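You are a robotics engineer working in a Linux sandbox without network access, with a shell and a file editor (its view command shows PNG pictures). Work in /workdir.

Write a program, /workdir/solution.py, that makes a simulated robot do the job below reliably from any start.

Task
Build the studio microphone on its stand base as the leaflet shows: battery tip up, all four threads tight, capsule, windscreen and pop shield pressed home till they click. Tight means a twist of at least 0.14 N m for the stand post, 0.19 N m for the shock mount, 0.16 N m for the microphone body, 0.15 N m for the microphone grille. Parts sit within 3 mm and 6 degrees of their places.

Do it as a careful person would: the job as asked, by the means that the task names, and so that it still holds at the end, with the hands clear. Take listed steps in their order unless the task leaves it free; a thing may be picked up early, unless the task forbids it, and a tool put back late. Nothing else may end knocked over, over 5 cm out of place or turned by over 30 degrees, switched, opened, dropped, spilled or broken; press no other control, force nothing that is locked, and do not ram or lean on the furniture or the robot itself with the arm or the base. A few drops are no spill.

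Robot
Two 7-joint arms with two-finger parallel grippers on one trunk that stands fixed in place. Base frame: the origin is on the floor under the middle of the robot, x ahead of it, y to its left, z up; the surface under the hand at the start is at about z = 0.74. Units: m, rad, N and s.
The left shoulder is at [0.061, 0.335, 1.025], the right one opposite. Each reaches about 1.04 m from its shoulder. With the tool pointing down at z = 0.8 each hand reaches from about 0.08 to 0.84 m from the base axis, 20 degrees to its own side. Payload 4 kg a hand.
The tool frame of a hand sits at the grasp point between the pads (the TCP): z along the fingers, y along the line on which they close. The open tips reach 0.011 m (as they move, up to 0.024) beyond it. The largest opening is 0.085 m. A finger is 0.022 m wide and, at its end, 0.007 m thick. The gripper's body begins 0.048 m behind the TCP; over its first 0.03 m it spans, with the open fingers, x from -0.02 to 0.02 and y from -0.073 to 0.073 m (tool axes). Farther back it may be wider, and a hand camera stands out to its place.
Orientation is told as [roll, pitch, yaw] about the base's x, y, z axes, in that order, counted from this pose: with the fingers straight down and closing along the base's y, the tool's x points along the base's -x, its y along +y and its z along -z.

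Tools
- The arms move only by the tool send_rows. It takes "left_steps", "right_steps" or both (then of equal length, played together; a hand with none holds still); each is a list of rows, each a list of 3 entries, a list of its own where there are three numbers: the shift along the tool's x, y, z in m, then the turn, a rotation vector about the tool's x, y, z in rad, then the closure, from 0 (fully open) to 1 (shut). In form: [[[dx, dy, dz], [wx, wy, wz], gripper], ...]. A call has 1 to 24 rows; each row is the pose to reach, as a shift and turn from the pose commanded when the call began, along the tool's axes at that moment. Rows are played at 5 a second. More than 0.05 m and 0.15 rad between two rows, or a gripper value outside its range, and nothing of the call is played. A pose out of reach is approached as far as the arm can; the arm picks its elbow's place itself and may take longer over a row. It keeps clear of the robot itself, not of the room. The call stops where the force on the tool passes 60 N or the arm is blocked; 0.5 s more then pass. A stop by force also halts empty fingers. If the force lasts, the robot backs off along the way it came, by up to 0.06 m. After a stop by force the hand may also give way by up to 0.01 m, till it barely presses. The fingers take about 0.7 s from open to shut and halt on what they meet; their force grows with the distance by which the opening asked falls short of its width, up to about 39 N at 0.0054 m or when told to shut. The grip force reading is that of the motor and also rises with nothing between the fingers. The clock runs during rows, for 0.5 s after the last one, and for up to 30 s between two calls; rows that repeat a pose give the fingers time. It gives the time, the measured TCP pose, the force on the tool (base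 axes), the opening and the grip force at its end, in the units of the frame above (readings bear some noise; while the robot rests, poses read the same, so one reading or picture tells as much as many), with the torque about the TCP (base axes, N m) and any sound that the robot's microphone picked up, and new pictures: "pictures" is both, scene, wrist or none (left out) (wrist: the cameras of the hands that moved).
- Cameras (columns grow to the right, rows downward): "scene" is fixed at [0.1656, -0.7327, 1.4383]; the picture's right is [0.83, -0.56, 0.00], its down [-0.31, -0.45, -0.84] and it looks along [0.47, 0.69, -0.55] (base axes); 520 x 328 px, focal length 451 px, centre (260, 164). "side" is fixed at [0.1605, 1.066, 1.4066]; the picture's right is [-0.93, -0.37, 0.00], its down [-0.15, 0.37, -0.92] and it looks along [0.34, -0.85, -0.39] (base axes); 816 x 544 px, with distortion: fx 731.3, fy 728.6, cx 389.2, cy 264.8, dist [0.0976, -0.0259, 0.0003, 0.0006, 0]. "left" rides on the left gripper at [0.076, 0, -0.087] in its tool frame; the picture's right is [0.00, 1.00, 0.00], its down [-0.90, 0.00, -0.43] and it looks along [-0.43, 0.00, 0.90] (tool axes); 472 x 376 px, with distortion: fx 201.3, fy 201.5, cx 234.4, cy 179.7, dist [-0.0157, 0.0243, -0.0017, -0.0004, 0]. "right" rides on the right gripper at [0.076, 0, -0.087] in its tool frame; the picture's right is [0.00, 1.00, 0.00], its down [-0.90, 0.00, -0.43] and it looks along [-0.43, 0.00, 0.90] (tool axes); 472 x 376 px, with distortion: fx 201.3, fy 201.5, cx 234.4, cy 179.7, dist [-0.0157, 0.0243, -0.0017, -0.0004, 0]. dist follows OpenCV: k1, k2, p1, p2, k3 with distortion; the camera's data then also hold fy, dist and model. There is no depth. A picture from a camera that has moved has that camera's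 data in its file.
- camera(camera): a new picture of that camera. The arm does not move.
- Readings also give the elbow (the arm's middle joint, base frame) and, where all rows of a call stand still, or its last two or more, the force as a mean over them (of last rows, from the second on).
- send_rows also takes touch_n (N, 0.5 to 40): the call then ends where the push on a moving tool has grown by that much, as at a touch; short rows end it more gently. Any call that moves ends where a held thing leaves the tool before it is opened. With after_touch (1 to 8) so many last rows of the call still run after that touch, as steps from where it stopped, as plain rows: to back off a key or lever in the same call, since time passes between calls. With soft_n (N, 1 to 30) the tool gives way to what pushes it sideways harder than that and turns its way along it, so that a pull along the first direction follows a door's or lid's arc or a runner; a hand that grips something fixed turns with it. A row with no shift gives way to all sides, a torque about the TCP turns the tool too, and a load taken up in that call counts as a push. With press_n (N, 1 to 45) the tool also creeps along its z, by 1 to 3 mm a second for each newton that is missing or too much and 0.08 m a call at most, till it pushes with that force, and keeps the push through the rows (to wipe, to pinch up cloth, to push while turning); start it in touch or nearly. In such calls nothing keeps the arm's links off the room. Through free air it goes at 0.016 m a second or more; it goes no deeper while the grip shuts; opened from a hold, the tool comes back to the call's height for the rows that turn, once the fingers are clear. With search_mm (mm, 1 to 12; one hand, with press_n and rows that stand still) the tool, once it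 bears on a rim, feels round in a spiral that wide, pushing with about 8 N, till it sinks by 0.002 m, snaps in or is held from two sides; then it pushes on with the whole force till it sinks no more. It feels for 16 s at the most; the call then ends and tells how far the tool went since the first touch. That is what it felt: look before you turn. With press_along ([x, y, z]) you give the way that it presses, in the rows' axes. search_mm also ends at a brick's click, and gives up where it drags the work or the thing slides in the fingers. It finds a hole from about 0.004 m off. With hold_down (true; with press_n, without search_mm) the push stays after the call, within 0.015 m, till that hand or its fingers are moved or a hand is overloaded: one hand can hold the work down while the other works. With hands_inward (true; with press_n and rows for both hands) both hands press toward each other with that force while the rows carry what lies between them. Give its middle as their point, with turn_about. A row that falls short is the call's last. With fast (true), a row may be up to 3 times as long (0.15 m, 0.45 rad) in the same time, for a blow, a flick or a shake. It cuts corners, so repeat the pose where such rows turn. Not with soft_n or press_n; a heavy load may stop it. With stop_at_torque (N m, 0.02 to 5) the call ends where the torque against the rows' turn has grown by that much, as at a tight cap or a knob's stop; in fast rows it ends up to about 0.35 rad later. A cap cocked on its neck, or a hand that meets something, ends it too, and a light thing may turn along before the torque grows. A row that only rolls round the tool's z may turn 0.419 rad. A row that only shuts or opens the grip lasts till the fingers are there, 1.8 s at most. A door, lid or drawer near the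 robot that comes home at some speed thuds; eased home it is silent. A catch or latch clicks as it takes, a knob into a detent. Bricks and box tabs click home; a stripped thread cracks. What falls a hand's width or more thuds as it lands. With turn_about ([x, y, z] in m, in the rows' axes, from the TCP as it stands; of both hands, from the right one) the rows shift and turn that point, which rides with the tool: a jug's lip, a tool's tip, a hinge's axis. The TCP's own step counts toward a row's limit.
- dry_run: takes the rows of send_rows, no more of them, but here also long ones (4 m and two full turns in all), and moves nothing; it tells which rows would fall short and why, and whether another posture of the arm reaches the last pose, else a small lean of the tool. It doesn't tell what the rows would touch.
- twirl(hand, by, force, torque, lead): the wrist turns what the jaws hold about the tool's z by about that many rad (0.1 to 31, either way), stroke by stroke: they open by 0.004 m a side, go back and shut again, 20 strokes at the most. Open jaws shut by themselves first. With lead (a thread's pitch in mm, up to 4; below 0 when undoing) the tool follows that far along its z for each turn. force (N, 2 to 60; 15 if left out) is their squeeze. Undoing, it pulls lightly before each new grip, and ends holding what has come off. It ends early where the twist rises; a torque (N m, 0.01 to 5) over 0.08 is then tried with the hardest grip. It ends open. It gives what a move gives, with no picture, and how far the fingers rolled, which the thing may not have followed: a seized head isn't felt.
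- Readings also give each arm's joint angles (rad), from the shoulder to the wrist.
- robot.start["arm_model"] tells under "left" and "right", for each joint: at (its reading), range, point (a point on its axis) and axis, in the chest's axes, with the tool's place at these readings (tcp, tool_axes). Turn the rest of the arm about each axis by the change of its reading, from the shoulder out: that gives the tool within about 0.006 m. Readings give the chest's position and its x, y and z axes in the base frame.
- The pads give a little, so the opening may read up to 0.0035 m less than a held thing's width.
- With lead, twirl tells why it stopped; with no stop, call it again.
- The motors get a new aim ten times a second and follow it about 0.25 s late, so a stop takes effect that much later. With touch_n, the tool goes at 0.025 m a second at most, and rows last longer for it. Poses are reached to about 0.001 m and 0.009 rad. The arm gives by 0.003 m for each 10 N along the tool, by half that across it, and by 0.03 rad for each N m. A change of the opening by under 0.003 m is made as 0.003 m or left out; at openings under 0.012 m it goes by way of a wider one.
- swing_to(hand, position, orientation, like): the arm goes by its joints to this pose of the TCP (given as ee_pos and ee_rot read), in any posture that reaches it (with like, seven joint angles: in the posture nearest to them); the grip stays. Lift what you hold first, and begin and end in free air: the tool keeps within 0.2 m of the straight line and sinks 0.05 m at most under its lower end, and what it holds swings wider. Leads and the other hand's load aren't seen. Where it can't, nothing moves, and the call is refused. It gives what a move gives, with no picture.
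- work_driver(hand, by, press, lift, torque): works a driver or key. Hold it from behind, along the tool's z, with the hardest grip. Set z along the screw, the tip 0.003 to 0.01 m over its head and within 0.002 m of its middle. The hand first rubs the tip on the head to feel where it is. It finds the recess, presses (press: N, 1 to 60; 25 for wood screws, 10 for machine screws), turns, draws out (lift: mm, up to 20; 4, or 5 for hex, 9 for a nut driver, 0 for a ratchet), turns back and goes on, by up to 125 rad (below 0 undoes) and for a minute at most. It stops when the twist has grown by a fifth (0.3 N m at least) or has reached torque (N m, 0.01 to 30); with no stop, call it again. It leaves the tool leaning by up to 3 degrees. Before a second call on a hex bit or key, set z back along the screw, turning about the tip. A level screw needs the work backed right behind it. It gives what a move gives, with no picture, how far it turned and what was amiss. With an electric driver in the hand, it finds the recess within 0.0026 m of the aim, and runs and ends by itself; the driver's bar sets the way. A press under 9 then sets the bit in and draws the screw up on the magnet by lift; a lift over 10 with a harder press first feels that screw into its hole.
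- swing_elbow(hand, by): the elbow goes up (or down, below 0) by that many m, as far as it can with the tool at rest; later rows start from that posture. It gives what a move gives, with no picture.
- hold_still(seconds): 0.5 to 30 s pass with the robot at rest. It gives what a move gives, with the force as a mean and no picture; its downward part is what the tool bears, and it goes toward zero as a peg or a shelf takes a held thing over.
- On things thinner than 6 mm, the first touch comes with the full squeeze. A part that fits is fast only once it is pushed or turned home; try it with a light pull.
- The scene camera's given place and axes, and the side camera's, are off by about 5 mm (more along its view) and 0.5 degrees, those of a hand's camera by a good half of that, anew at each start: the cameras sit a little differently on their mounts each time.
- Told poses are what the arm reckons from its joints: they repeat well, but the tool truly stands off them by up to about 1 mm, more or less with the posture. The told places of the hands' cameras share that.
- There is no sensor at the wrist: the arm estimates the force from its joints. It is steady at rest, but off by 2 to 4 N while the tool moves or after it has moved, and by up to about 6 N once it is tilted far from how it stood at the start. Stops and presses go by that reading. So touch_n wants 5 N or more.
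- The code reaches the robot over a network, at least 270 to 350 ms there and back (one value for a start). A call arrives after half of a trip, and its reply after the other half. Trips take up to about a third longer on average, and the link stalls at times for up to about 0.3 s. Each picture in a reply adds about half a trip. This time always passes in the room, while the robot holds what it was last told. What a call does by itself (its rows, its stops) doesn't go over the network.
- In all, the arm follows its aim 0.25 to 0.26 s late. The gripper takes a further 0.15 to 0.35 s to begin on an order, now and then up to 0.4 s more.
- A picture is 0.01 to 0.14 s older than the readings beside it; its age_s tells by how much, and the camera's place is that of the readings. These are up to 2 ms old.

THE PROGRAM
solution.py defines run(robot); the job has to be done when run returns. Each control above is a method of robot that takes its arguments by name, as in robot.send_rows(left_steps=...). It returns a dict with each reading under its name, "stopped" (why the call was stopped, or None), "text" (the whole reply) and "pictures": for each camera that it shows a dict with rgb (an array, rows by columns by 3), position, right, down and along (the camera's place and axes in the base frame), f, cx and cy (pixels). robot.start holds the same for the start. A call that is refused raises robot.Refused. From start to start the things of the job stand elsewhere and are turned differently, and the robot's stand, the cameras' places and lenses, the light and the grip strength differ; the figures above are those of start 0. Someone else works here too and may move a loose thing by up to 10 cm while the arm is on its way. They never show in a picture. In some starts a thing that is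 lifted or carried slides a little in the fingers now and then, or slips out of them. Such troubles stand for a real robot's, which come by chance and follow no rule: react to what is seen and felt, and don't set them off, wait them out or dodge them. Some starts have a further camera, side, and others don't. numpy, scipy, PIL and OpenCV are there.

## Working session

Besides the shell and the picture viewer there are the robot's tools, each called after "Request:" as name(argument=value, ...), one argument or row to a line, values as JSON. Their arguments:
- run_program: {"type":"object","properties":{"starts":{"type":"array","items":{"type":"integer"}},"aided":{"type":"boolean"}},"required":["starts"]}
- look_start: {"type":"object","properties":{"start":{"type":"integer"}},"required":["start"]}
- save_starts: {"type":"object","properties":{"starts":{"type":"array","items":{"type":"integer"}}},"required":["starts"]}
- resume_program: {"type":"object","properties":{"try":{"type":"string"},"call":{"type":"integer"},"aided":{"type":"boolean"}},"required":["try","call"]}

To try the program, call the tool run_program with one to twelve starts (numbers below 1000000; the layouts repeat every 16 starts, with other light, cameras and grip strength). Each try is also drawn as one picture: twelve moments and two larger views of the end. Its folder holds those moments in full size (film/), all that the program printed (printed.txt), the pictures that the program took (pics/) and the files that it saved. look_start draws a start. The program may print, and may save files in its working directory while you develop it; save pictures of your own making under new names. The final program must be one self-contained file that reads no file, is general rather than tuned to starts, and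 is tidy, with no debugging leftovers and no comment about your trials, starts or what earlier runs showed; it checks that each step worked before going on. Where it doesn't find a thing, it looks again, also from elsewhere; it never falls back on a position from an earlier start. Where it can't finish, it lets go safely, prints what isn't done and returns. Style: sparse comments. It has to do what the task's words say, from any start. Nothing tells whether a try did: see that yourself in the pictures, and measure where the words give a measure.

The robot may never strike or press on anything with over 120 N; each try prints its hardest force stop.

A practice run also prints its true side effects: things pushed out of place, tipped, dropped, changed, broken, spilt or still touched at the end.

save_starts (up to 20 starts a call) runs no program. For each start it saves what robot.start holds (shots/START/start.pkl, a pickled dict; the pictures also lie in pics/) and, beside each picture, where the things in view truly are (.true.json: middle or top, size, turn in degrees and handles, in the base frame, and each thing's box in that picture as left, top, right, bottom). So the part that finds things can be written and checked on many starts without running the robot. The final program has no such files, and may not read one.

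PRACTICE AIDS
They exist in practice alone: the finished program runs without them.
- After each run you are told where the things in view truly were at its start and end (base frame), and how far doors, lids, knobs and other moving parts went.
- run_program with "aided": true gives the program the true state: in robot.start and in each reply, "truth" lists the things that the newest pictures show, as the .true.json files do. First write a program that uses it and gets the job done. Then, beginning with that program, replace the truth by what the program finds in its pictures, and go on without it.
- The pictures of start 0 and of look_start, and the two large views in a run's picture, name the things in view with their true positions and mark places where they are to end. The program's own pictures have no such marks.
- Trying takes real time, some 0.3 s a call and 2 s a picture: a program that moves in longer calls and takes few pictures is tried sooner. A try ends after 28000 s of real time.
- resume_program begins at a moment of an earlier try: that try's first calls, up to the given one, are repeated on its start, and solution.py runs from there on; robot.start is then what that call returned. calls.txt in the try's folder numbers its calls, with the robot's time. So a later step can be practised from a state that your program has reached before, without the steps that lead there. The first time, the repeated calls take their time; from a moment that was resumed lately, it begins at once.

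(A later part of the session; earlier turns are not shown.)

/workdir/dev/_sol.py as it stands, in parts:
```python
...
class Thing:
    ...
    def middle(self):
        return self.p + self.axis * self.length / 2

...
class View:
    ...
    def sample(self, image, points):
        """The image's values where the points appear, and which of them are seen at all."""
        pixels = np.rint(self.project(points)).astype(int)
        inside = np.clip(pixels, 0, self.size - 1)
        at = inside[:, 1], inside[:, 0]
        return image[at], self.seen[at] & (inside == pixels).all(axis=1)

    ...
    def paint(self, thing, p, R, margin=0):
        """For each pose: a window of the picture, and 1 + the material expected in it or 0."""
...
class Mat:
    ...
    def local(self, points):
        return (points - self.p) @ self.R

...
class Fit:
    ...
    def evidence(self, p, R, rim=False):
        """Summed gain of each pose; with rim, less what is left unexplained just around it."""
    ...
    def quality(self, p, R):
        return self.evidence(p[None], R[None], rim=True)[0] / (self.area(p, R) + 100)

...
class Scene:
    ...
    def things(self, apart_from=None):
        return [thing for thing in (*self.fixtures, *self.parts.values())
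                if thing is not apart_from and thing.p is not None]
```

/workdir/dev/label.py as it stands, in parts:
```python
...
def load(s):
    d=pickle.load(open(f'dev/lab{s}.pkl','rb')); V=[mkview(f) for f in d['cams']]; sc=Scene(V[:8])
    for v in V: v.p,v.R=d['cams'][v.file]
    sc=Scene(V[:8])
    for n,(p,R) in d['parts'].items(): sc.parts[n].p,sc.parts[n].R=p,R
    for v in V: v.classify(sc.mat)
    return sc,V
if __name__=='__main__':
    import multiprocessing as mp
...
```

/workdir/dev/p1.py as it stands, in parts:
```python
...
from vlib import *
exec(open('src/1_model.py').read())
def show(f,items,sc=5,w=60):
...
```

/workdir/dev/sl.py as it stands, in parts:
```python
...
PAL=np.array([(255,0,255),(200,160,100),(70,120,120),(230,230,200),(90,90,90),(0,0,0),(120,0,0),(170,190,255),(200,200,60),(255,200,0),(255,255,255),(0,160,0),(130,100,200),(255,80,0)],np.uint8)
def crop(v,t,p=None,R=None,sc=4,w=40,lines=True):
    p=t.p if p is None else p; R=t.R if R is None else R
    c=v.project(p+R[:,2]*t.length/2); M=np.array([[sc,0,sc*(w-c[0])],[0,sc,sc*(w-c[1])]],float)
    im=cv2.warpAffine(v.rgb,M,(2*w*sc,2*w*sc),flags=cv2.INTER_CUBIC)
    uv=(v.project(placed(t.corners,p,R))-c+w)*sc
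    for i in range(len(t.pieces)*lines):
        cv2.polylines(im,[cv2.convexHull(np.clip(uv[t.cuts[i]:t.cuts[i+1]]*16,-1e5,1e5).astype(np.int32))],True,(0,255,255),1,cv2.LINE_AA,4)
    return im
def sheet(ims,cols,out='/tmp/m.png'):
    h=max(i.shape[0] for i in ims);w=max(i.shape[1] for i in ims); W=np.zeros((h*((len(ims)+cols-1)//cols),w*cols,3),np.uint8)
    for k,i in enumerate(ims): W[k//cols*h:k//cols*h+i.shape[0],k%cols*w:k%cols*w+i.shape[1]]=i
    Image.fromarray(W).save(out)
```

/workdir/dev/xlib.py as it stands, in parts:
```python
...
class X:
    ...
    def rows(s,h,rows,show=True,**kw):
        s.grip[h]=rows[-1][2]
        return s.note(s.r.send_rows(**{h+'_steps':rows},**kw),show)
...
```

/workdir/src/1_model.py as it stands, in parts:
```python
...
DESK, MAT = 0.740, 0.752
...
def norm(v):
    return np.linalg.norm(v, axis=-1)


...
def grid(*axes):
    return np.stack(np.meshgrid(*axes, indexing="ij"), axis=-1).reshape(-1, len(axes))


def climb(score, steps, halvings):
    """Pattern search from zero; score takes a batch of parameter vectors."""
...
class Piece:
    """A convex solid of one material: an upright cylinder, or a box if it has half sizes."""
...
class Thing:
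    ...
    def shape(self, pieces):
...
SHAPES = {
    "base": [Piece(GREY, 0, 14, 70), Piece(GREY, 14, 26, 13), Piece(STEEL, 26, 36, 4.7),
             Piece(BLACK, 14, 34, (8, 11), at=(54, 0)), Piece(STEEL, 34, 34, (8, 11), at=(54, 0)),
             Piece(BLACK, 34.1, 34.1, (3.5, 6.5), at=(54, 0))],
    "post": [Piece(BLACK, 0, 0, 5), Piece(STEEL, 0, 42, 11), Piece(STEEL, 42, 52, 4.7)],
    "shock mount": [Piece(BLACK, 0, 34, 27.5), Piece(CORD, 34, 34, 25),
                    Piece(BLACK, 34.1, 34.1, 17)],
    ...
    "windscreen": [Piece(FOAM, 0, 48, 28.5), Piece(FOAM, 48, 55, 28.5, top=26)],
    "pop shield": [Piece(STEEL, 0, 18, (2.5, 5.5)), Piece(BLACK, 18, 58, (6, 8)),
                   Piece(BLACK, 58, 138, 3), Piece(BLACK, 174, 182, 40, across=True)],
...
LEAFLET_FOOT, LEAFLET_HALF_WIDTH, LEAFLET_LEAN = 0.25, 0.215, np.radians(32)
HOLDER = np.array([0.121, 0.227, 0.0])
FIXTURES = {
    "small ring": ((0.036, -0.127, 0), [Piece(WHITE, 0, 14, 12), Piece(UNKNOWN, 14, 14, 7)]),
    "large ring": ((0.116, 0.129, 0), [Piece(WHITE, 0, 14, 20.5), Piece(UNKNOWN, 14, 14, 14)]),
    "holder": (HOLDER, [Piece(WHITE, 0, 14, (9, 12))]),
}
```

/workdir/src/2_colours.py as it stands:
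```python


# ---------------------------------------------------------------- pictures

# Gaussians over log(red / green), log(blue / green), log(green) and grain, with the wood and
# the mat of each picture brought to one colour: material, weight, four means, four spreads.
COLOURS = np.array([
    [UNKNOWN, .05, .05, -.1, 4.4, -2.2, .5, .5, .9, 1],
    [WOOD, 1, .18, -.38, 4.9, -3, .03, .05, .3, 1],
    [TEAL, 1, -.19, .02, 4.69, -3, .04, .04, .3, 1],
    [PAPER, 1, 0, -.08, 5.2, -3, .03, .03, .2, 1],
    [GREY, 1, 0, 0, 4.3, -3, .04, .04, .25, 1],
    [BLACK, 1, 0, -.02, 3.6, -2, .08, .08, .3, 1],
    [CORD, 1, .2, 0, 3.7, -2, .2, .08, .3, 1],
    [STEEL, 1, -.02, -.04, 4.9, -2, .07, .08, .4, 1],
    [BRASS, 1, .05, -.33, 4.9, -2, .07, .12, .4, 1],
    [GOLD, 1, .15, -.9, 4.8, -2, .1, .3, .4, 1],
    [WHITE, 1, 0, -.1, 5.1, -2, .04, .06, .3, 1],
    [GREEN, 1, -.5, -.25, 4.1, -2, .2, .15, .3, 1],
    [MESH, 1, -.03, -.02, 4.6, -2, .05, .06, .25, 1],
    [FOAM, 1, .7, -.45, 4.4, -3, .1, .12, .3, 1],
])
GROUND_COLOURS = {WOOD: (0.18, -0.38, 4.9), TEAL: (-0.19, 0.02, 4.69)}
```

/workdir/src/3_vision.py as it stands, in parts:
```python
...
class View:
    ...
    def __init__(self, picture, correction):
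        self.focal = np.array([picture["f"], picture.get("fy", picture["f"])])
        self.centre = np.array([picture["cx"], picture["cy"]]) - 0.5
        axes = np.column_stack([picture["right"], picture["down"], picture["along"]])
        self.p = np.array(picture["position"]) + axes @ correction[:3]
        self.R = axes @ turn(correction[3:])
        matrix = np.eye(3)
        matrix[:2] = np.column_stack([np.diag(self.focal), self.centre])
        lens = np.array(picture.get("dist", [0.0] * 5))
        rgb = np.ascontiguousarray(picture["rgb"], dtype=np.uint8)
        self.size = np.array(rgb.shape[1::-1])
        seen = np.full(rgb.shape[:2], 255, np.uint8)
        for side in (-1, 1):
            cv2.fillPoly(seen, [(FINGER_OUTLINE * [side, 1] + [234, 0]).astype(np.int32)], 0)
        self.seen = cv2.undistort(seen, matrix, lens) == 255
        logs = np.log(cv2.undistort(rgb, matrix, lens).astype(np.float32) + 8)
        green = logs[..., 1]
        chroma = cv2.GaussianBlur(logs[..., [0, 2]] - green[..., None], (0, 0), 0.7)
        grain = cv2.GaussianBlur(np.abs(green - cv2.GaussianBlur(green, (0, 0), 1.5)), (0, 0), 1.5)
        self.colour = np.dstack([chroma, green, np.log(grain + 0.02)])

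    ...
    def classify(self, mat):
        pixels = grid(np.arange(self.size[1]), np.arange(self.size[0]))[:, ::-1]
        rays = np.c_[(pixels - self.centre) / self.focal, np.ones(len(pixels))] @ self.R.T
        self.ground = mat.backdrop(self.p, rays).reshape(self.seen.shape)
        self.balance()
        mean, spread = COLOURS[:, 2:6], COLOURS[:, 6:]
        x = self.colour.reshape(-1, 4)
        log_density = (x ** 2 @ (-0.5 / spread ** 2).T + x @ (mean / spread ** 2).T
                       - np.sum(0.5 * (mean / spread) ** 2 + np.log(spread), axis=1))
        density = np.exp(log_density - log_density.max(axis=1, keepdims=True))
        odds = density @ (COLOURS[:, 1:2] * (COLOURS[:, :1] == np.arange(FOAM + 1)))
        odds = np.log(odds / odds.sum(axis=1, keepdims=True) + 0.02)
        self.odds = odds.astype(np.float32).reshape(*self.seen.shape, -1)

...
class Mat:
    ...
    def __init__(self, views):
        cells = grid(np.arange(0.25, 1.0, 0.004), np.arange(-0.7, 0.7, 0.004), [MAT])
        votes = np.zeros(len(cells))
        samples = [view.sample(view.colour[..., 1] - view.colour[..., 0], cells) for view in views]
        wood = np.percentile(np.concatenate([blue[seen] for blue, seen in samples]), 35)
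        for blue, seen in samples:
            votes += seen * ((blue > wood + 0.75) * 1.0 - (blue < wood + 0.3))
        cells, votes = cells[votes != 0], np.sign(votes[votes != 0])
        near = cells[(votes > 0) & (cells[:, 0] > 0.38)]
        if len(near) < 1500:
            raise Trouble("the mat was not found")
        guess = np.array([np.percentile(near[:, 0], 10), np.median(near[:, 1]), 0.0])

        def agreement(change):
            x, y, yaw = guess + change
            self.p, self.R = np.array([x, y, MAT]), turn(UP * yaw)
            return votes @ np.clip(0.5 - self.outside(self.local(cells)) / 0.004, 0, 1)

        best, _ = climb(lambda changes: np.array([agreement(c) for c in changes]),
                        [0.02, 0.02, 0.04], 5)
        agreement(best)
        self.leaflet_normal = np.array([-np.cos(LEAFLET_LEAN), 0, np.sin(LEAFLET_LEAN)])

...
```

View /tmp/m.png

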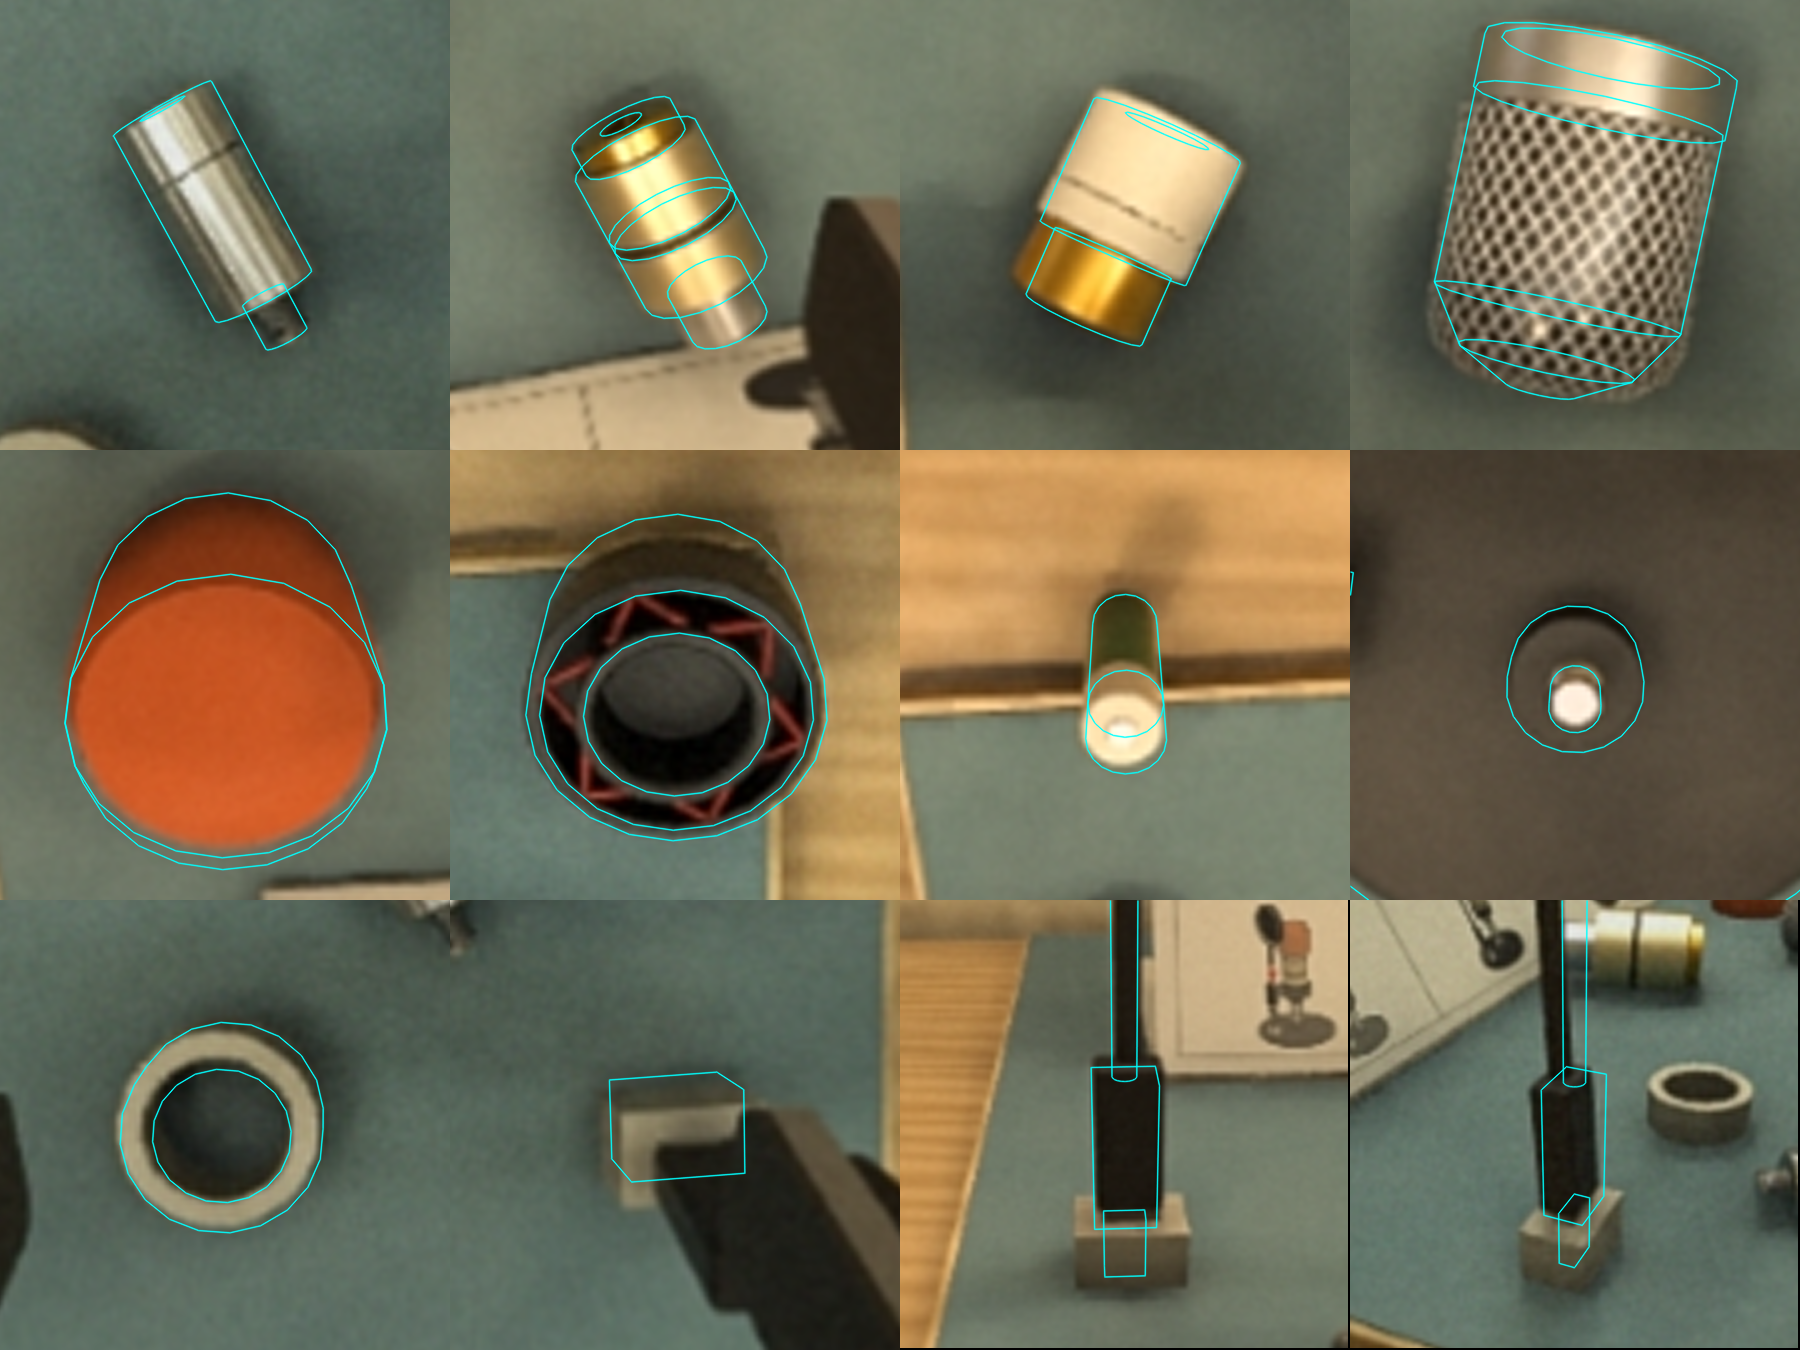

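```bash
cd /workdir && python - <<'E'
s=open('src/1_model.py').read()
a=s.index('    "shock mount": ['); b=s.index('    "pop shield": [')
s=s[:a]+'''    "shock mount": [Piece(BLACK, 0, 8, 19), Piece(BLACK, 8, 34, 27.5), Piece(CORD, 34, 34, 25),
                    Piece(BLACK, 34.1, 34.1, 17)],
    "body": [Piece(STEEL, 0, 18, 13.5), Piece(BRASS, 18, 40, 22), Piece(BLACK, 40, 43, 22),
             Piece(BRASS, 43, 68, 22), Piece(GOLD, 68, 78, 18), Piece(BLACK, 78, 78, 7.5)],
    "battery": [Piece(GREEN, 0, 34, 7), Piece(WHITE, 34, 50, 7)],
    "capsule": [Piece(BLACK, 0, 0, 7.5), Piece(WHITE, 0, 22, 13.2), Piece(GOLD, 22, 34, 12)],
    "grille": [Piece(BLACK, 0, 0, 18.5), Piece(STEEL, 0, 11, 20.7), Piece(MESH, 11, 48, 21.4),
               Piece(MESH, 48, 56, 21.4, top=12)],
    "windscreen": [Piece(FOAM, 0, 46, 28.5), Piece(FOAM, 46, 55, 28.5, top=24.5)],
'''+s[b:]
s=s.replace('HOLDER = np.array([0.121, 0.227, 0.0])','HOLDER = np.array([0.124, 0.228, 0.0])').replace('Piece(WHITE, 0, 14, (9, 12))','Piece(WHITE, 0, 16, (10, 14))')
open('src/1_model.py','w').write(s)
E
cat > dev/dims.py <<'E'
from label import *
import multiprocessing as mp
P=Piece
MOD={'shock mount':(lambda a,b,c:[P(BLACK,0,a,b),P(BLACK,a,34,c),P(CORD,34,34,25),P(BLACK,34.1,34.1,17)],[8,19,27.5]),
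'body':(lambda a,b,c,d,e,f:[P(STEEL,0,a,b),P(BRASS,a,c-1.5,d),P(BLACK,c-1.5,c+1.5,d),P(BRASS,c+1.5,e,d),P(GOLD,e,78,f),P(BLACK,78,78,7.5)],[18,13.5,41.5,22,68,18]),
'battery':(lambda a,b,c:[P(GREEN,0,a,b),P(WHITE,a,c,b)],[34,7,50]),
'capsule':(lambda a,b,c,d:[P(BLACK,0,0,d),P(WHITE,0,a,b),P(GOLD,a,34,c)],[22,13.2,12,7.5]),
'grille':(lambda a,b,c,d,e,f:[P(BLACK,0,0,f),P(STEEL,0,a,b),P(MESH,a,c,d),P(MESH,c,56,d,top=e)],[11,20.7,48,21.4,12,18.5]),
'windscreen':(lambda a,b,c:[P(FOAM,0,a,b),P(FOAM,a,55,b,top=c)],[46,28.5,24.5]),
'post':(lambda a,b,c,d:[P(BLACK,0,0,d),P(STEEL,0,a,b),P(STEEL,a,52,c)],[42,11,4.7,5]),
'base':(lambda a,b,c,d,e,f,g,h:[P(GREY,0,a,b),P(GREY,a,26,13),P(STEEL,26,36,4.7),P(BLACK,a,c,(d,e),at=(f,0)),P(STEEL,c,c,(d,e),at=(f,0)),P(BLACK,c+.1,c+.1,(g,h),at=(f,0))],[14,70,34,8,11,54,3.5,6.5])}
DS=np.arange(-4,4.1,1)
def job(s):
    cv2.setNumThreads(1); sc,V=load(s); out={}
    for n,(fn,x0) in MOD.items():
        t=sc.parts[n]; f=Fit(sc,t,V); o=np.zeros((len(x0),len(DS)))
        for i in range(len(x0)):
            for j,d in enumerate(DS):
                x=np.array(x0,float); x[i]+=d; t.shape(fn(*x)); o[i,j]=f.evidence(t.p[None],t.R[None])[0]
        t.shape(SHAPES[n]); out[n]=o
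    for t in sc.fixtures:
        f=Fit(sc,t,V); c,_=climb(lambda C:f.evidence(t.p+C@sc.mat.R.T,np.tile(t.R,(len(C),1,1))),[.002]*3,2); out[t.name]=c
    return out
with mp.Pool(2) as Q: R=Q.map(job,range(16))
for n,(fn,x0) in MOD.items():
    o=sum(r[n] for r in R); print(n,[(x,x+DS[k.argmax()]) for x,k in zip(x0,o)])
for n in FIXTURES: a=np.array([r[n] for r in R])*1e3; print(n,np.median(a,0).round(1),a.std(0).round(1))
E
cat > dev/train.py <<'E'
from label import *
import multiprocessing as mp, os
def samples(sc,V,rng,skip=()):
    out={}
    for v in V:
        lab=v.ground.astype(np.int16); own=np.zeros_like(lab)
        for k,t in enumerate(sorted(sc.things(),key=lambda t:-norm(t.middle-v.p))):
            (w,l),=v.paint(t,t.p[None],t.R[None]); m=l>0
            lab[w][m]=-1 if t.name in skip else l[m].astype(np.int16)-1; own[w][m]=1
        ok=(cv2.erode(lab,np.ones((3,3),np.uint8))==cv2.dilate(lab,np.ones((3,3),np.uint8)))&v.seen
        near=cv2.dilate(own,np.ones((15,15),np.uint8))>0
        pix=grid(np.arange(v.size[1]),np.arange(v.size[0]))[:,::-1]; rays=np.c_[(pix-v.centre)/v.focal,np.ones(len(pix))]@v.R.T
        loc=sc.mat.local(v.p+rays*((v.p[2]-DESK)/np.maximum(-rays[:,2:],1e-6))).reshape(*lab.shape,3)
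        strip=(np.abs(loc[...,1])<.3)&(loc[...,0]<.24)&(loc[...,0]>-.2)
        for m in range(1,14):
            sel=ok&(lab==m)
            if m in(WOOD,TEAL): sel&=(near|(rng.random(lab.shape)<.1))&strip
            x=v.colour[sel]
            if len(x): out.setdefault(m,[]).append(x[rng.choice(len(x),min(len(x),int(6*len(x)**.5)+1),replace=False)])
        sel=v.seen&(lab==WOOD)&~near&(loc[...,0]<.3)&(loc[...,0]>-.2)&(norm(v.colour[...,:2]-GROUND_COLOURS[WOOD][:2])>.25)&(np.abs(loc[...,1])>.3)
        x=v.colour[sel]
        if len(x): out.setdefault(0,[]).append(x[rng.choice(len(x),min(len(x),300),replace=False)])
    return {m:np.concatenate(x) for m,x in out.items()}
def job(s):
    cv2.setNumThreads(1); sc,V=load(s); return samples(sc,V,np.random.default_rng(s),('holder',))
def logn(x,mu,sd): return -.5*(((x[:,None]-mu)/sd)**2).sum(2)-np.log(sd).sum(1)
FLOOR=np.array([.025,.03,.15,.3])
def gmm(x,k,rng):
    best=None
    for rep in range(3):
        mu=x[rng.choice(len(x),k)].astype(float); sd=np.tile(x.std(0),(k,1)); w=np.ones(k)/k
        for it in range(40):
            l=np.c_[logn(x,mu,sd)+np.log(w*.95),logn(x,np.array([[0,-.1,4.4,-2.5]]),np.array([[.3,.35,.7,.7]]))+np.log(.05)]
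            t=l.max(1,keepdims=True); r=np.exp(l-t); ll=(np.log(r.sum(1))+t[:,0]).mean(); r=(r/r.sum(1,keepdims=True))[:,:k]; n=r.sum(0)+1e-6
            w=n/n.sum(); mu=r.T@x/n[:,None]; sd=np.sqrt(np.maximum(r.T@x**2/n[:,None]-mu**2,0)+FLOOR**2*.5)
        if best is None or ll>best[0]: best=ll,w,mu,sd
    return best
NAMES='UNKNOWN WOOD TEAL PAPER GREY BLACK CORD STEEL BRASS GOLD WHITE GREEN MESH FOAM'.split()
K=dict(UNKNOWN=0,WOOD=2,TEAL=2,PAPER=2,GREY=1,BLACK=2,CORD=1,STEEL=2,BRASS=2,GOLD=2,WHITE=2,GREEN=1,MESH=2,FOAM=2)
def write(R):
    rng=np.random.default_rng(0); rows=['    [UNKNOWN, 0.05, 0.05, -0.10, 4.4, -2.2, 0.50, 0.50, 0.90, 1.0],']
    for m,n in enumerate(NAMES):
        if not K[n]: continue
        x=np.concatenate([r[m] for r in R if m in r]); x=x[rng.choice(len(x),min(len(x),20000),replace=False)].astype(float)
        ll,w,mu,sd=gmm(x,K[n],rng)
        for i in np.argsort(-w): rows.append('    [%s, %.2f, %.2f, %.2f, %.1f, %.1f, %.3f, %.3f, %.2f, %.2f],'%(n,w[i],*mu[i],*sd[i]))
    s=open('src/2_colours.py').read(); a=s.index('COLOURS = np.array([\n')+len('COLOURS = np.array([\n'); b=s.index('])\nGROUND')
    open('src/2_colours.py','w').write(s[:a]+'\n'.join(rows)+'\n'+s[b:]); print('\n'.join(rows))
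if __name__=='__main__':
    with mp.Pool(2) as Q: R=Q.map(job,range(16))
    pickle.dump(R,open('dev/samples.pkl','wb')); write(R)
E
export OMP_NUM_THREADS=1 OPENBLAS_NUM_THREADS=1; python dev/train.py >/dev/null && python dev/label.py >/dev/null && python dev/train.py && python dev/dims.py && python dev/t2.py
```

```text
    [UNKNOWN, 0.05, 0.05, -0.10, 4.4, -2.2, 0.50, 0.50, 0.90, 1.0],
    [WOOD, 0.84, 0.18, -0.36, 4.9, -3.3, 0.023, 0.038, 0.17, 0.32],
    [WOOD, 0.16, 0.16, -0.32, 4.6, -2.2, 0.050, 0.074, 0.30, 0.67],
    [TEAL, 0.94, -0.19, 0.02, 4.6, -3.4, 0.023, 0.024, 0.16, 0.34],
    [TEAL, 0.06, -0.17, 0.01, 4.4, -2.2, 0.033, 0.030, 0.32, 0.78],
    [PAPER, 0.84, 0.01, -0.08, 5.2, -3.1, 0.021, 0.026, 0.16, 0.68],
    [PAPER, 0.16, 0.02, -0.10, 4.3, -2.1, 0.035, 0.054, 0.47, 0.63],
    [GREY, 1.00, -0.01, -0.03, 4.2, -3.1, 0.025, 0.027, 0.17, 0.59],
    [BLACK, 0.78, 0.00, -0.06, 3.7, -2.5, 0.060, 0.056, 0.30, 0.68],
    [BLACK, 0.22, 0.08, -0.18, 3.3, -1.7, 0.079, 0.133, 0.54, 0.53],
    [CORD, 1.00, 0.47, -0.08, 3.2, -1.3, 0.235, 0.058, 0.53, 0.45],
    [STEEL, 0.57, -0.02, -0.02, 5.0, -2.0, 0.031, 0.053, 0.32, 0.55],
    [STEEL, 0.43, -0.04, -0.08, 4.5, -2.6, 0.095, 0.077, 0.25, 0.53],
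    [BRASS, 0.68, 0.09, -0.32, 4.8, -2.7, 0.032, 0.051, 0.27, 0.53],
    [BRASS, 0.32, -0.01, -0.21, 4.8, -2.5, 0.058, 0.058, 0.56, 0.59],
    [GOLD, 0.54, 0.23, -0.99, 4.5, -2.2, 0.062, 0.189, 0.29, 0.46],
    [GOLD, 0.46, 0.07, -0.62, 4.6, -2.2, 0.083, 0.179, 0.52, 0.52],
    [WHITE, 0.65, 0.01, -0.10, 5.1, -2.2, 0.026, 0.034, 0.21, 0.67],
    [WHITE, 0.35, -0.01, -0.12, 4.4, -2.2, 0.049, 0.054, 0.28, 0.54],
    [GREEN, 1.00, -0.46, -0.34, 4.0, -2.4, 0.195, 0.128, 0.20, 0.46],
    [MESH, 0.88, -0.02, -0.03, 4.6, -2.4, 0.033, 0.032, 0.30, 0.58],
    [MESH, 0.12, 0.11, -0.20, 4.2, -2.5, 0.048, 0.076, 0.22, 0.62],
    [FOAM, 0.81, 0.67, -0.57, 4.3, -3.2, 0.033, 0.053, 0.29, 0.44],
    [FOAM, 0.19, 0.56, -0.46, 4.0, -2.5, 0.109, 0.137, 0.42, 0.62],
shock mount [(8, np.float64(12.0)), (19, np.float64(20.0)), (27.5, np.float64(25.5))]
body [(18, np.float64(20.0)), (13.5, np.float64(13.5)), (41.5, np.float64(41.5)), (22, np.float64(22.0)), (68, np.float64(68.0)), (18, np.float64(18.0))]
battery [(34, np.float64(37.0)), (7, np.float64(7.0)), (50, np.float64(49.0))]
capsule [(22, np.float64(22.0)), (13.2, np.float64(14.2)), (12, np.float64(12.0)), (7.5, np.float64(3.5))]
grille [(11, np.float64(12.0)), (20.7, np.float64(18.7)), (48, np.float64(48.0)), (21.4, np.float64(20.4)), (12, np.float64(12.0)), (18.5, np.float64(17.5))]
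windscreen [(46, np.float64(45.0)), (28.5, np.float64(28.5)), (24.5, np.float64(20.5))]
post [(42, np.float64(42.0)), (11, np.float64(10.0)), (4.7, np.float64(3.7)), (5, np.float64(5.0))]
base [(14, np.float64(10.0)), (70, np.float64(68.0)), (34, np.float64(34.0)), (8, np.float64(9.0)), (11, np.float64(12.0)), (54, np.float64(53.0)), (3.5, np.float64(1.5)), (6.5, np.float64(4.5))]
small ring [-1.4  1.   2. ] [1.1 0.9 0.9]
large ring [-1.5  0.6  2. ] [1.4 0.8 0.7]
holder [0.2 0.  1.5] [1.7 0.6 0.6]
          pop shield|         base|   windscreen|  shock mount|         body|       grille|      capsule|      battery|         post
 0  5s    3    1 2.4|   0   -2 3.0|   6* 180 3.2|   3    0 2.4|   2    1 2.6|   4   -1 1.5|   3    0 2.3|   1    1 2.1|   3    0 1.7
 1  5s    3    0 1.0|   6*  -2 2.9|   3    0 3.2|   6*   4 2.0|   4   -6 2.0|   4    5 2.0|   6*  -9 1.8|   2    2 0.9|   4    3 1.1
 2  5s    2   -0 2.0|   3    0 2.8|   9*  85 2.9|   2    1 1.8|   2   -2 1.7|   3   -3 2.2|   4   -4 2.2|   3    5 1.4|   4   -7 0.8
 3  5s    1    0 2.3|   1    0 2.9|   4    0 3.2|   2    8 1.8|   4   -6 1.7|   2   -0 1.8|   3    1 2.0|   3    1 1.9|   6*  -7 1.6
 4  5s    2   -0 1.6|   4    1 3.1|   3* 180 3.2|   4    4 2.5|   3    3 2.5|   0    3 2.2|   4   -7 2.3|   5    1 2.1|   5* -10 1.5
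 5  5s    3   -0 2.3|   2    0 3.2|   5* 180 3.3|   2    0 2.2|   3   -1 1.7|   2   -4 1.1|   4* -15 1.6|   2    2 1.6|   4    1 0.5
 6  5s    3    1 1.3|   2    0 3.0|   1    0 3.1|   3    1 2.2|   2   -3 2.5|   4   -5 2.4|   2    0 2.0|   1    1 2.0|   4   -3 1.7
 7  5s    3   -0 2.2|   6*  -4 3.1|   7*   0 3.2|   1    0 1.7|   7*  -1 2.6|   8*  -1 2.0|   8*  -0 1.7|   7*   3 1.9|   7*  -0 2.1
 8  5s    3   -1 2.5|   4   -7 3.2|   5*   0 3.2|   5*   4 2.1|   5*  -1 2.5|   4    1 2.5|   5   -1 2.2|   3    5 1.0|   4    4 2.0
 9  4s    4    1 2.4|   4    0 3.2|   1    0 3.4|   4    1 2.0|   5   -1 2.2|   3    1 2.2|   3    1 2.5|   2    1 1.9|   4    6 1.1
10  5s    2    1 2.4|   1    0 3.2|   1    0 3.4|   6*   4 2.1|   1    1 1.9|   1   -6 2.2|   2    3 1.7|   2    0 0.9|   2   -5 1.7
11  5s    3   -0 2.2|   2    0 2.8|   1    0 2.7|   3    3 1.9|   3   -1 1.7|   1    1 2.0|   4   -0 1.5|   4    2 0.8| 763*   1 -0.2
12  5s    3   -0 2.5|   3    0 3.0|   4    0 3.3|   2    2 2.2|   3    1 2.2|   3   -1 2.2|   3   -4 2.5|   3    1 2.1|   4    0 1.2
13  5s    1    0 2.2|   3    4 3.0|   3    0 3.5|   2    3 2.2|   3    2 2.4|   3    8 2.3|   1   -0 2.5|   3    3 1.4|   8* -10 1.5
14  5s    3   -1 2.3|   4    0 2.8|   5    0 3.2|   4    0 1.6|   4    1 2.7|   4    3 2.3|   5*  -7 2.1|   6*   1 1.3|   2    1 1.3
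15  5s    5*  -0 2.2|   6*   0 2.9|   5   -2 3.5|   5    1 2.2|   6*  -3 2.3|   6*   9 1.8|   6* -10 2.2|   6*   2 1.2| 819* -10 -0.6
```

```bash
cd /workdir && cat > dev/t3.py <<'E'
from label import *
ims=[]
for s,n in((11,'post'),(15,'post'),(5,'post'),(5,'grille')):
    sc,V=load(s); t=sc.parts[n]; f=Fit(sc,t,V); print(s,n,f.quality(t.p,t.R))
    W=[v for v in V if v.sample(v.seen,t.middle[None])[1][0]][:4]
    for v in W+[W[0]]*(4-len(W)):
        ims.append(crop(v,t,sc=4,w=28,lines=False)); v.rgb=PAL[v.odds.argmax(2)]; ims.append(crop(v,t,sc=4,w=28))
sheet(ims,8)
E
python dev/t3.py
```

```text
11 post -0.08239025822403881
15 post 0.24831161499023438
5 post 0.9156424047911695
5 grille 1.2697504703129563
```

View /tmp/m.png

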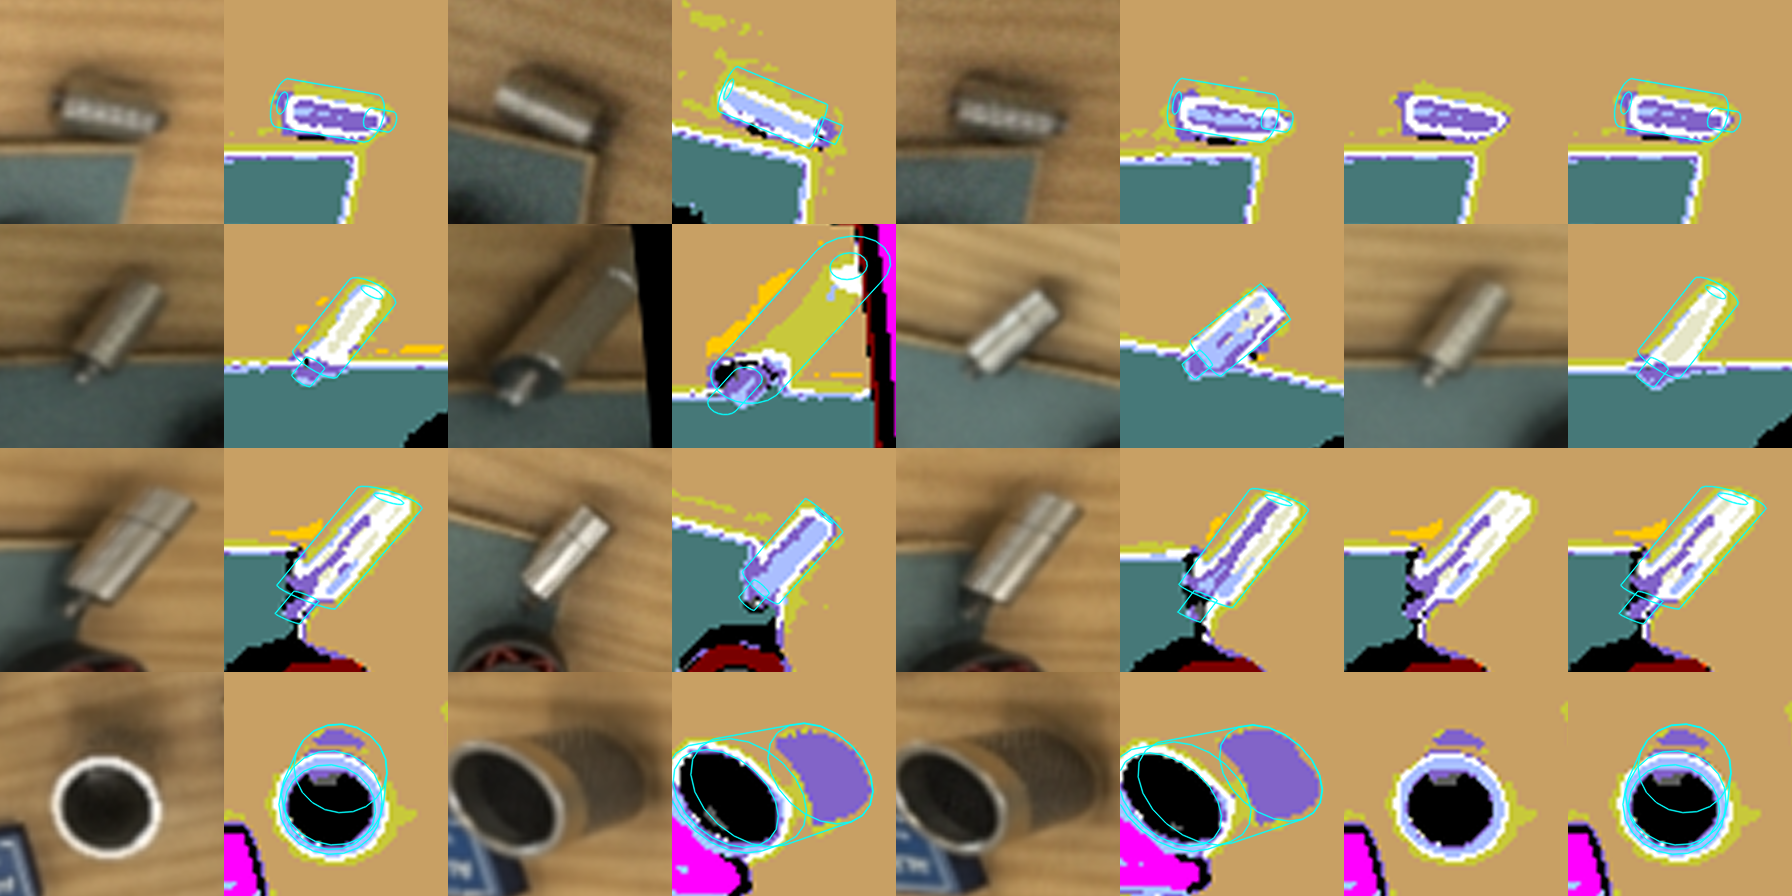

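```bash
cd /workdir && python - <<'E'
import re
s=open('src/2_colours.py').read()
head=s[:s.index('# Gaussians')]
rows=re.findall(r'\[([A-Z]+), ([^\]]*)\]',s); out=[]
for n,r in rows:
    w,a,b,l,g,sa,sb,sl,sg=map(float,r.split(','))
    out.append('    [%s, %.2f, %.2f, %.2f, %.2f, %.1f, %.1f, %.3f, %.3f, %.2f, %.2f],'%(n,w,w,.5*a-.87*b,.87*a+.5*b,l,g,max(sa,sb),sa,sl,sg))
open('src/2_colours.py','w').write(head+'''# Log colours as warmth, tint, lightness and grain, once the wood and the mat in a picture are
# brought to GROUND_COLOURS. Each row is a Gaussian of one material: its weight before wood and
# before anything else (metal mirrors what it stands on), four means and four spreads.
COLOURS = np.array([
'''+'\n'.join(out)+'''
])
GROUND_COLOURS = {WOOD: (0.42, -0.035, 4.9), TEAL: (-0.11, -0.155, 4.69)}
LOG_COLOUR_AXES = np.array([[0.5, 0.37, -0.87], [0.87, -1.37, 0.5]], np.float32)
''')
s=open('src/3_vision.py').read()
s=s.replace("cv2.GaussianBlur(logs[..., [0, 2]] - green[..., None], (0, 0), 0.7)","cv2.GaussianBlur(logs @ LOG_COLOUR_AXES.T, (0, 0), 0.7)")
s=s.replace("COLOURS[:, 2:6], COLOURS[:, 6:]","COLOURS[:, 3:7], COLOURS[:, 7:]")
s=s.replace("""        odds = density @ (COLOURS[:, 1:2] * (COLOURS[:, :1] == np.arange(FOAM + 1)))
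""","""        density *= np.where(self.ground.reshape(-1, 1) == WOOD, COLOURS[:, 1], COLOURS[:, 2])
        odds = density @ (COLOURS[:, :1] == np.arange(FOAM + 1)) + 1e-12
""")
s=s.replace("""        samples = [view.sample(view.colour[..., 1] - view.colour[..., 0], cells) for view in views]
        wood = np.percentile(np.concatenate([blue[seen] for blue, seen in samples]), 35)
        for blue, seen in samples:
            votes += seen * ((blue > wood + 0.75) * 1.0 - (blue < wood + 0.3))
""","""        samples = [view.sample(view.colour[..., :2] @ [1, 0.5], cells) for view in views]
        wood = np.percentile(np.concatenate([warmth[seen] for warmth, seen in samples]), 65)
        for warmth, seen in samples:
            votes += seen * ((warmth < wood - 0.48) * 1.0 - (warmth > wood - 0.25))
""")
open('src/3_vision.py','w').write(s)
s=open('dev/train.py').read()
s=s.replace("x=v.colour[sel]","x=np.c_[v.colour[sel],v.ground[sel]==WOOD]")
a=s.index('def gmm'); b=s.index("NAMES=")
s=s[:a]+'''def gmm(X,k,rng):
    best=None; x=X[:,:4]; g=(X[:,4]==0).astype(int); cnt=np.bincount(g,minlength=2)+1.; sw=(cnt**-.7)[g]; sw/=sw.mean()
    for rep in range(4):
        mu=x[rng.choice(len(x),k,p=sw/sw.sum())].astype(float); sd=np.tile(x.std(0),(k,1)); w=np.ones((2,k))/k
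        for it in range(40):
            l=np.c_[logn(x,mu,sd)+np.log(w[g]*.95),logn(x,np.array([[.1,-.05,4.4,-2.5]]),np.array([[.35,.2,.7,.7]]))+np.log(.05)]
            t=l.max(1,keepdims=True); r=np.exp(l-t); ll=((np.log(r.sum(1))+t[:,0])*sw).mean(); r=(r/r.sum(1,keepdims=True))[:,:k]*sw[:,None]; n=r.sum(0)+1e-6
            w=np.array([r[g==j].sum(0)+.02*n for j in(0,1)]); w/=w.sum(1,keepdims=True); mu=r.T@x/n[:,None]; sd=np.sqrt(np.maximum(r.T@x**2/n[:,None]-mu**2,0)+FLOOR**2*.5)
        if best is None or ll>best[0]: best=ll,w,mu,sd
    return best
'''+s[b:]
s=s.replace("FLOOR=np.array([.025,.03,.15,.3])","FLOOR=np.array([.03,.02,.15,.3])").replace("STEEL=2,BRASS=2","STEEL=3,BRASS=3").replace("GOLD=2,WHITE=2","GOLD=2,WHITE=2")
s=s.replace("[UNKNOWN, 0.05, 0.05, -0.10, 4.4, -2.2, 0.50, 0.50, 0.90, 1.0]","[UNKNOWN, 0.05, 0.05, 0.10, 0.00, 4.4, -2.2, 0.600, 0.400, 0.90, 1.00]")
s=s.replace("for i in np.argsort(-w): rows.append('    [%s, %.2f, %.2f, %.2f, %.1f, %.1f, %.3f, %.3f, %.2f, %.2f],'%(n,w[i],*mu[i],*sd[i]))","for i in np.argsort(-w.sum(0)): rows.append('    [%s, %.2f, %.2f, %.2f, %.2f, %.1f, %.1f, %.3f, %.3f, %.2f, %.2f],'%(n,*np.maximum(w[:,i],.01),*mu[i],*sd[i]))")
s=s.replace("len(x),20000)","len(x),40000)")
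open('dev/train.py','w').write(s)
s=open('src/1_model.py').read()
s=s.replace('Piece(BLACK, 0, 8, 19), Piece(BLACK, 8, 34, 27.5)','Piece(BLACK, 0, 11, 20), Piece(BLACK, 11, 34, 27.3)').replace('Piece(STEEL, 0, 18, 13.5), Piece(BRASS, 18, 40, 22)','Piece(STEEL, 0, 19, 13.5), Piece(BRASS, 19, 40, 22)').replace('Piece(GREEN, 0, 34, 7), Piece(WHITE, 34, 50, 7)','Piece(GREEN, 0, 36, 7), Piece(WHITE, 36, 50, 7)')
s=s.replace('Piece(GREY, 0, 14, 70), Piece(GREY, 14, 26, 13)','Piece(GREY, 0, 12, 69.5), Piece(GREY, 12, 26, 13)').replace('Piece(BLACK, 14, 34, (8, 11)','Piece(BLACK, 12, 34, (8, 11)').replace('(3.5, 6.5)','(2.5, 5.5)').replace('Piece(BLACK, 0, 0, 7.5), Piece(WHITE','Piece(BLACK, 0, 0, 6), Piece(WHITE').replace('Piece(FOAM, 0, 46, 28.5), Piece(FOAM, 46, 55, 28.5, top=24.5)','Piece(FOAM, 0, 45, 28.5), Piece(FOAM, 45, 55, 28.5, top=23)')
s=s.replace('(0.036, -0.127, 0), [Piece(WHITE, 0, 14, 12), Piece(UNKNOWN, 14, 14, 7)]','(0.035, -0.126, 0), [Piece(WHITE, 0, 16, 12), Piece(BLACK, 16, 16, 7)]').replace('(0.116, 0.129, 0), [Piece(WHITE, 0, 14, 20.5), Piece(UNKNOWN, 14, 14, 14)]','(0.115, 0.129, 0), [Piece(WHITE, 0, 16, 20.5), Piece(TEAL, 16, 16, 14)]').replace('Piece(WHITE, 0, 16, (10, 14))','Piece(WHITE, 0, 17, (10, 14))')
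open('src/1_model.py','w').write(s)
E
sed -i "s/,('holder',))/,('holder','small ring','large ring'))/" dev/train.py
export OMP_NUM_THREADS=1 OPENBLAS_NUM_THREADS=1; python dev/train.py >/dev/null && python dev/label.py >/dev/null && python dev/train.py && python dev/t2.py
```

```text
    [UNKNOWN, 0.05, 0.05, 0.10, 0.00, 4.4, -2.2, 0.600, 0.400, 0.90, 1.00],
    [WOOD, 0.81, 0.81, 0.40, -0.03, 4.9, -3.3, 0.039, 0.018, 0.16, 0.31],
    [WOOD, 0.19, 0.19, 0.36, -0.03, 4.6, -2.3, 0.083, 0.024, 0.29, 0.67],
    [TEAL, 0.94, 0.94, -0.11, -0.16, 4.6, -3.4, 0.025, 0.019, 0.16, 0.34],
    [TEAL, 0.06, 0.06, -0.09, -0.14, 4.4, -2.3, 0.034, 0.024, 0.30, 0.77],
    [PAPER, 0.84, 0.84, 0.08, -0.04, 5.2, -3.1, 0.027, 0.017, 0.16, 0.68],
    [PAPER, 0.16, 0.16, 0.10, -0.04, 4.3, -2.1, 0.057, 0.027, 0.46, 0.62],
    [GREY, 1.00, 1.00, 0.03, -0.02, 4.2, -3.2, 0.029, 0.019, 0.16, 0.56],
    [BLACK, 0.71, 0.57, 0.08, -0.02, 3.8, -2.7, 0.067, 0.030, 0.26, 0.64],
    [BLACK, 0.29, 0.43, 0.13, -0.04, 3.4, -1.8, 0.150, 0.055, 0.48, 0.52],
    [CORD, 1.00, 1.00, 0.31, 0.37, 3.2, -1.3, 0.135, 0.199, 0.54, 0.44],
    [STEEL, 0.60, 0.36, 0.13, -0.04, 4.6, -2.5, 0.094, 0.024, 0.22, 0.55],
    [STEEL, 0.39, 0.45, 0.00, -0.02, 5.1, -1.9, 0.053, 0.020, 0.26, 0.56],
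    [STEEL, 0.01, 0.19, -0.05, -0.13, 4.3, -2.5, 0.064, 0.040, 0.20, 0.56],
    [BRASS, 0.61, 0.68, 0.33, -0.08, 4.8, -2.7, 0.069, 0.023, 0.25, 0.52],
    [BRASS, 0.38, 0.16, 0.20, -0.08, 5.4, -2.3, 0.063, 0.026, 0.18, 0.49],
    [BRASS, 0.01, 0.16, 0.18, -0.16, 4.3, -2.7, 0.076, 0.034, 0.20, 0.50],
    [GOLD, 0.58, 0.75, 0.92, -0.31, 4.4, -2.3, 0.245, 0.084, 0.30, 0.48],
    [GOLD, 0.42, 0.25, 0.57, -0.18, 5.0, -2.0, 0.186, 0.057, 0.37, 0.38],
    [WHITE, 0.76, 0.78, 0.10, -0.04, 5.2, -2.6, 0.038, 0.018, 0.17, 0.57],
    [WHITE, 0.24, 0.22, 0.16, -0.06, 4.8, -2.5, 0.063, 0.026, 0.20, 0.41],
    [GREEN, 1.00, 1.00, 0.13, -0.54, 4.0, -2.4, 0.201, 0.153, 0.22, 0.47],
    [MESH, 0.31, 0.98, 0.02, -0.03, 4.6, -2.4, 0.036, 0.024, 0.30, 0.58],
    [MESH, 0.69, 0.02, 0.20, -0.01, 4.3, -2.5, 0.099, 0.019, 0.23, 0.63],
    [FOAM, 0.69, 0.41, 0.81, 0.30, 4.5, -3.3, 0.040, 0.019, 0.14, 0.42],
    [FOAM, 0.31, 0.59, 0.82, 0.28, 4.0, -2.8, 0.122, 0.028, 0.28, 0.60],
          pop shield|         base|   windscreen|  shock mount|         body|       grille|      capsule|      battery|         post
 0  5s    3    1 2.6|   1   -2 3.1|   1    0 3.1|   3    0 2.4|   1   -1 2.6|   2   -1 2.3|   3   -0 2.2|   1    1 2.2|   2    0 1.9
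 1  6s    2    0 1.2|   6*  -2 3.0|   2    0 3.2|   5*   1 2.2|   4   -5 2.2|   4   -2 2.1|   6*  -8 1.8|   2    3 1.2|   2   -0 1.5
 2  5s    2   -0 2.2|   4    0 2.9|   5   -5 3.4|   2    3 2.0|   1   -1 1.8|   3   -3 2.3|   3    0 2.3|   3    2 1.6|   3    5 1.3
 3  5s    1   -0 2.4|   1    0 3.0|   8* 180 3.0|   3    9 2.1|   2   -5 1.9|   3   -0 2.5|   3    7 2.0|   2    0 2.0|   6*  -3 1.9
 4  6s    2   -0 1.8|   4    1 3.2|   4* 180 3.0|   3    4 2.6|   4    4 2.6|   1    4 2.4|   4   -7 2.4|   3    1 2.4|   2    2 1.6
 5  6s    3    0 2.4|   2    0 3.2|   4    1 3.2|   2    0 2.3|   3   -1 1.9|   2   -3 1.8|   4* -13 1.9|   3    2 1.8|   3   -0 1.2
 6  5s    2    1 1.6|   2    0 3.1|   3    0 2.9|   3    5 2.4|   2   -1 2.7|   4   -6 2.5|   2    0 2.2|   1    0 2.4|   3    0 2.2
 7  6s    4    0 2.4|   6*  -4 3.2|   7*   0 3.0|   2    0 1.9|   7*  -1 2.6|   7*  -2 2.4|   7*  -0 1.6|   6*   0 2.1|   6*  -0 2.3
 8  5s    2   -1 2.6|   4   -7 3.2|   6*   0 3.1|   4    1 2.4|   5*  -0 2.6|   4   -0 2.7|   5   -2 2.2|   4    3 1.7|   4    4 2.4
 9  5s    4    0 2.5|   3    0 3.3|   2    0 3.2|   3    1 2.2|   5*  -2 2.5|   3   -1 2.5|   3    3 2.6|   2    0 2.1|   3    7 1.8
10  5s    4   -0 2.4|   1    0 3.3|   1    0 3.3|   4    2 2.3|   1   -1 2.2|   2   -6 2.3|   2    8 2.0|   2    2 1.3|   1    1 2.1
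11  5s    3   -1 2.3|   2    0 2.9|   2    0 2.6|   3    0 1.9|   2   -1 1.8|   1    1 2.2|   3    0 1.6|   5    3 1.2|   4    4 0.5
12  5s    2   -0 2.7|   3    0 3.1|   4    0 3.2|   3    0 2.3|   1   -2 2.4|   3   -1 2.5|   3   -2 2.5|   3    1 2.5|   4    3 2.0
13  5s    1    0 2.4|   4    3 3.0|   3    0 3.3|   2    2 2.3|   3    1 2.7|   2    5 2.5|   1    2 2.6|   3    1 1.6|   2    4 1.9
14  5s    3   -0 2.5|   3    0 2.9|   4    0 3.0|   3    0 1.9|   4    1 3.0|   4    2 2.5|   6* -10 2.3|   6*   1 1.7|   4   -0 1.7
15  5s    6*  -0 2.2|   6*   0 3.0|   5   -2 3.3|   5*   1 2.3|   6*   2 2.4|   5*   6 1.9|   5*  -9 2.3|   6*   1 1.5|   8*  19 0.9
```

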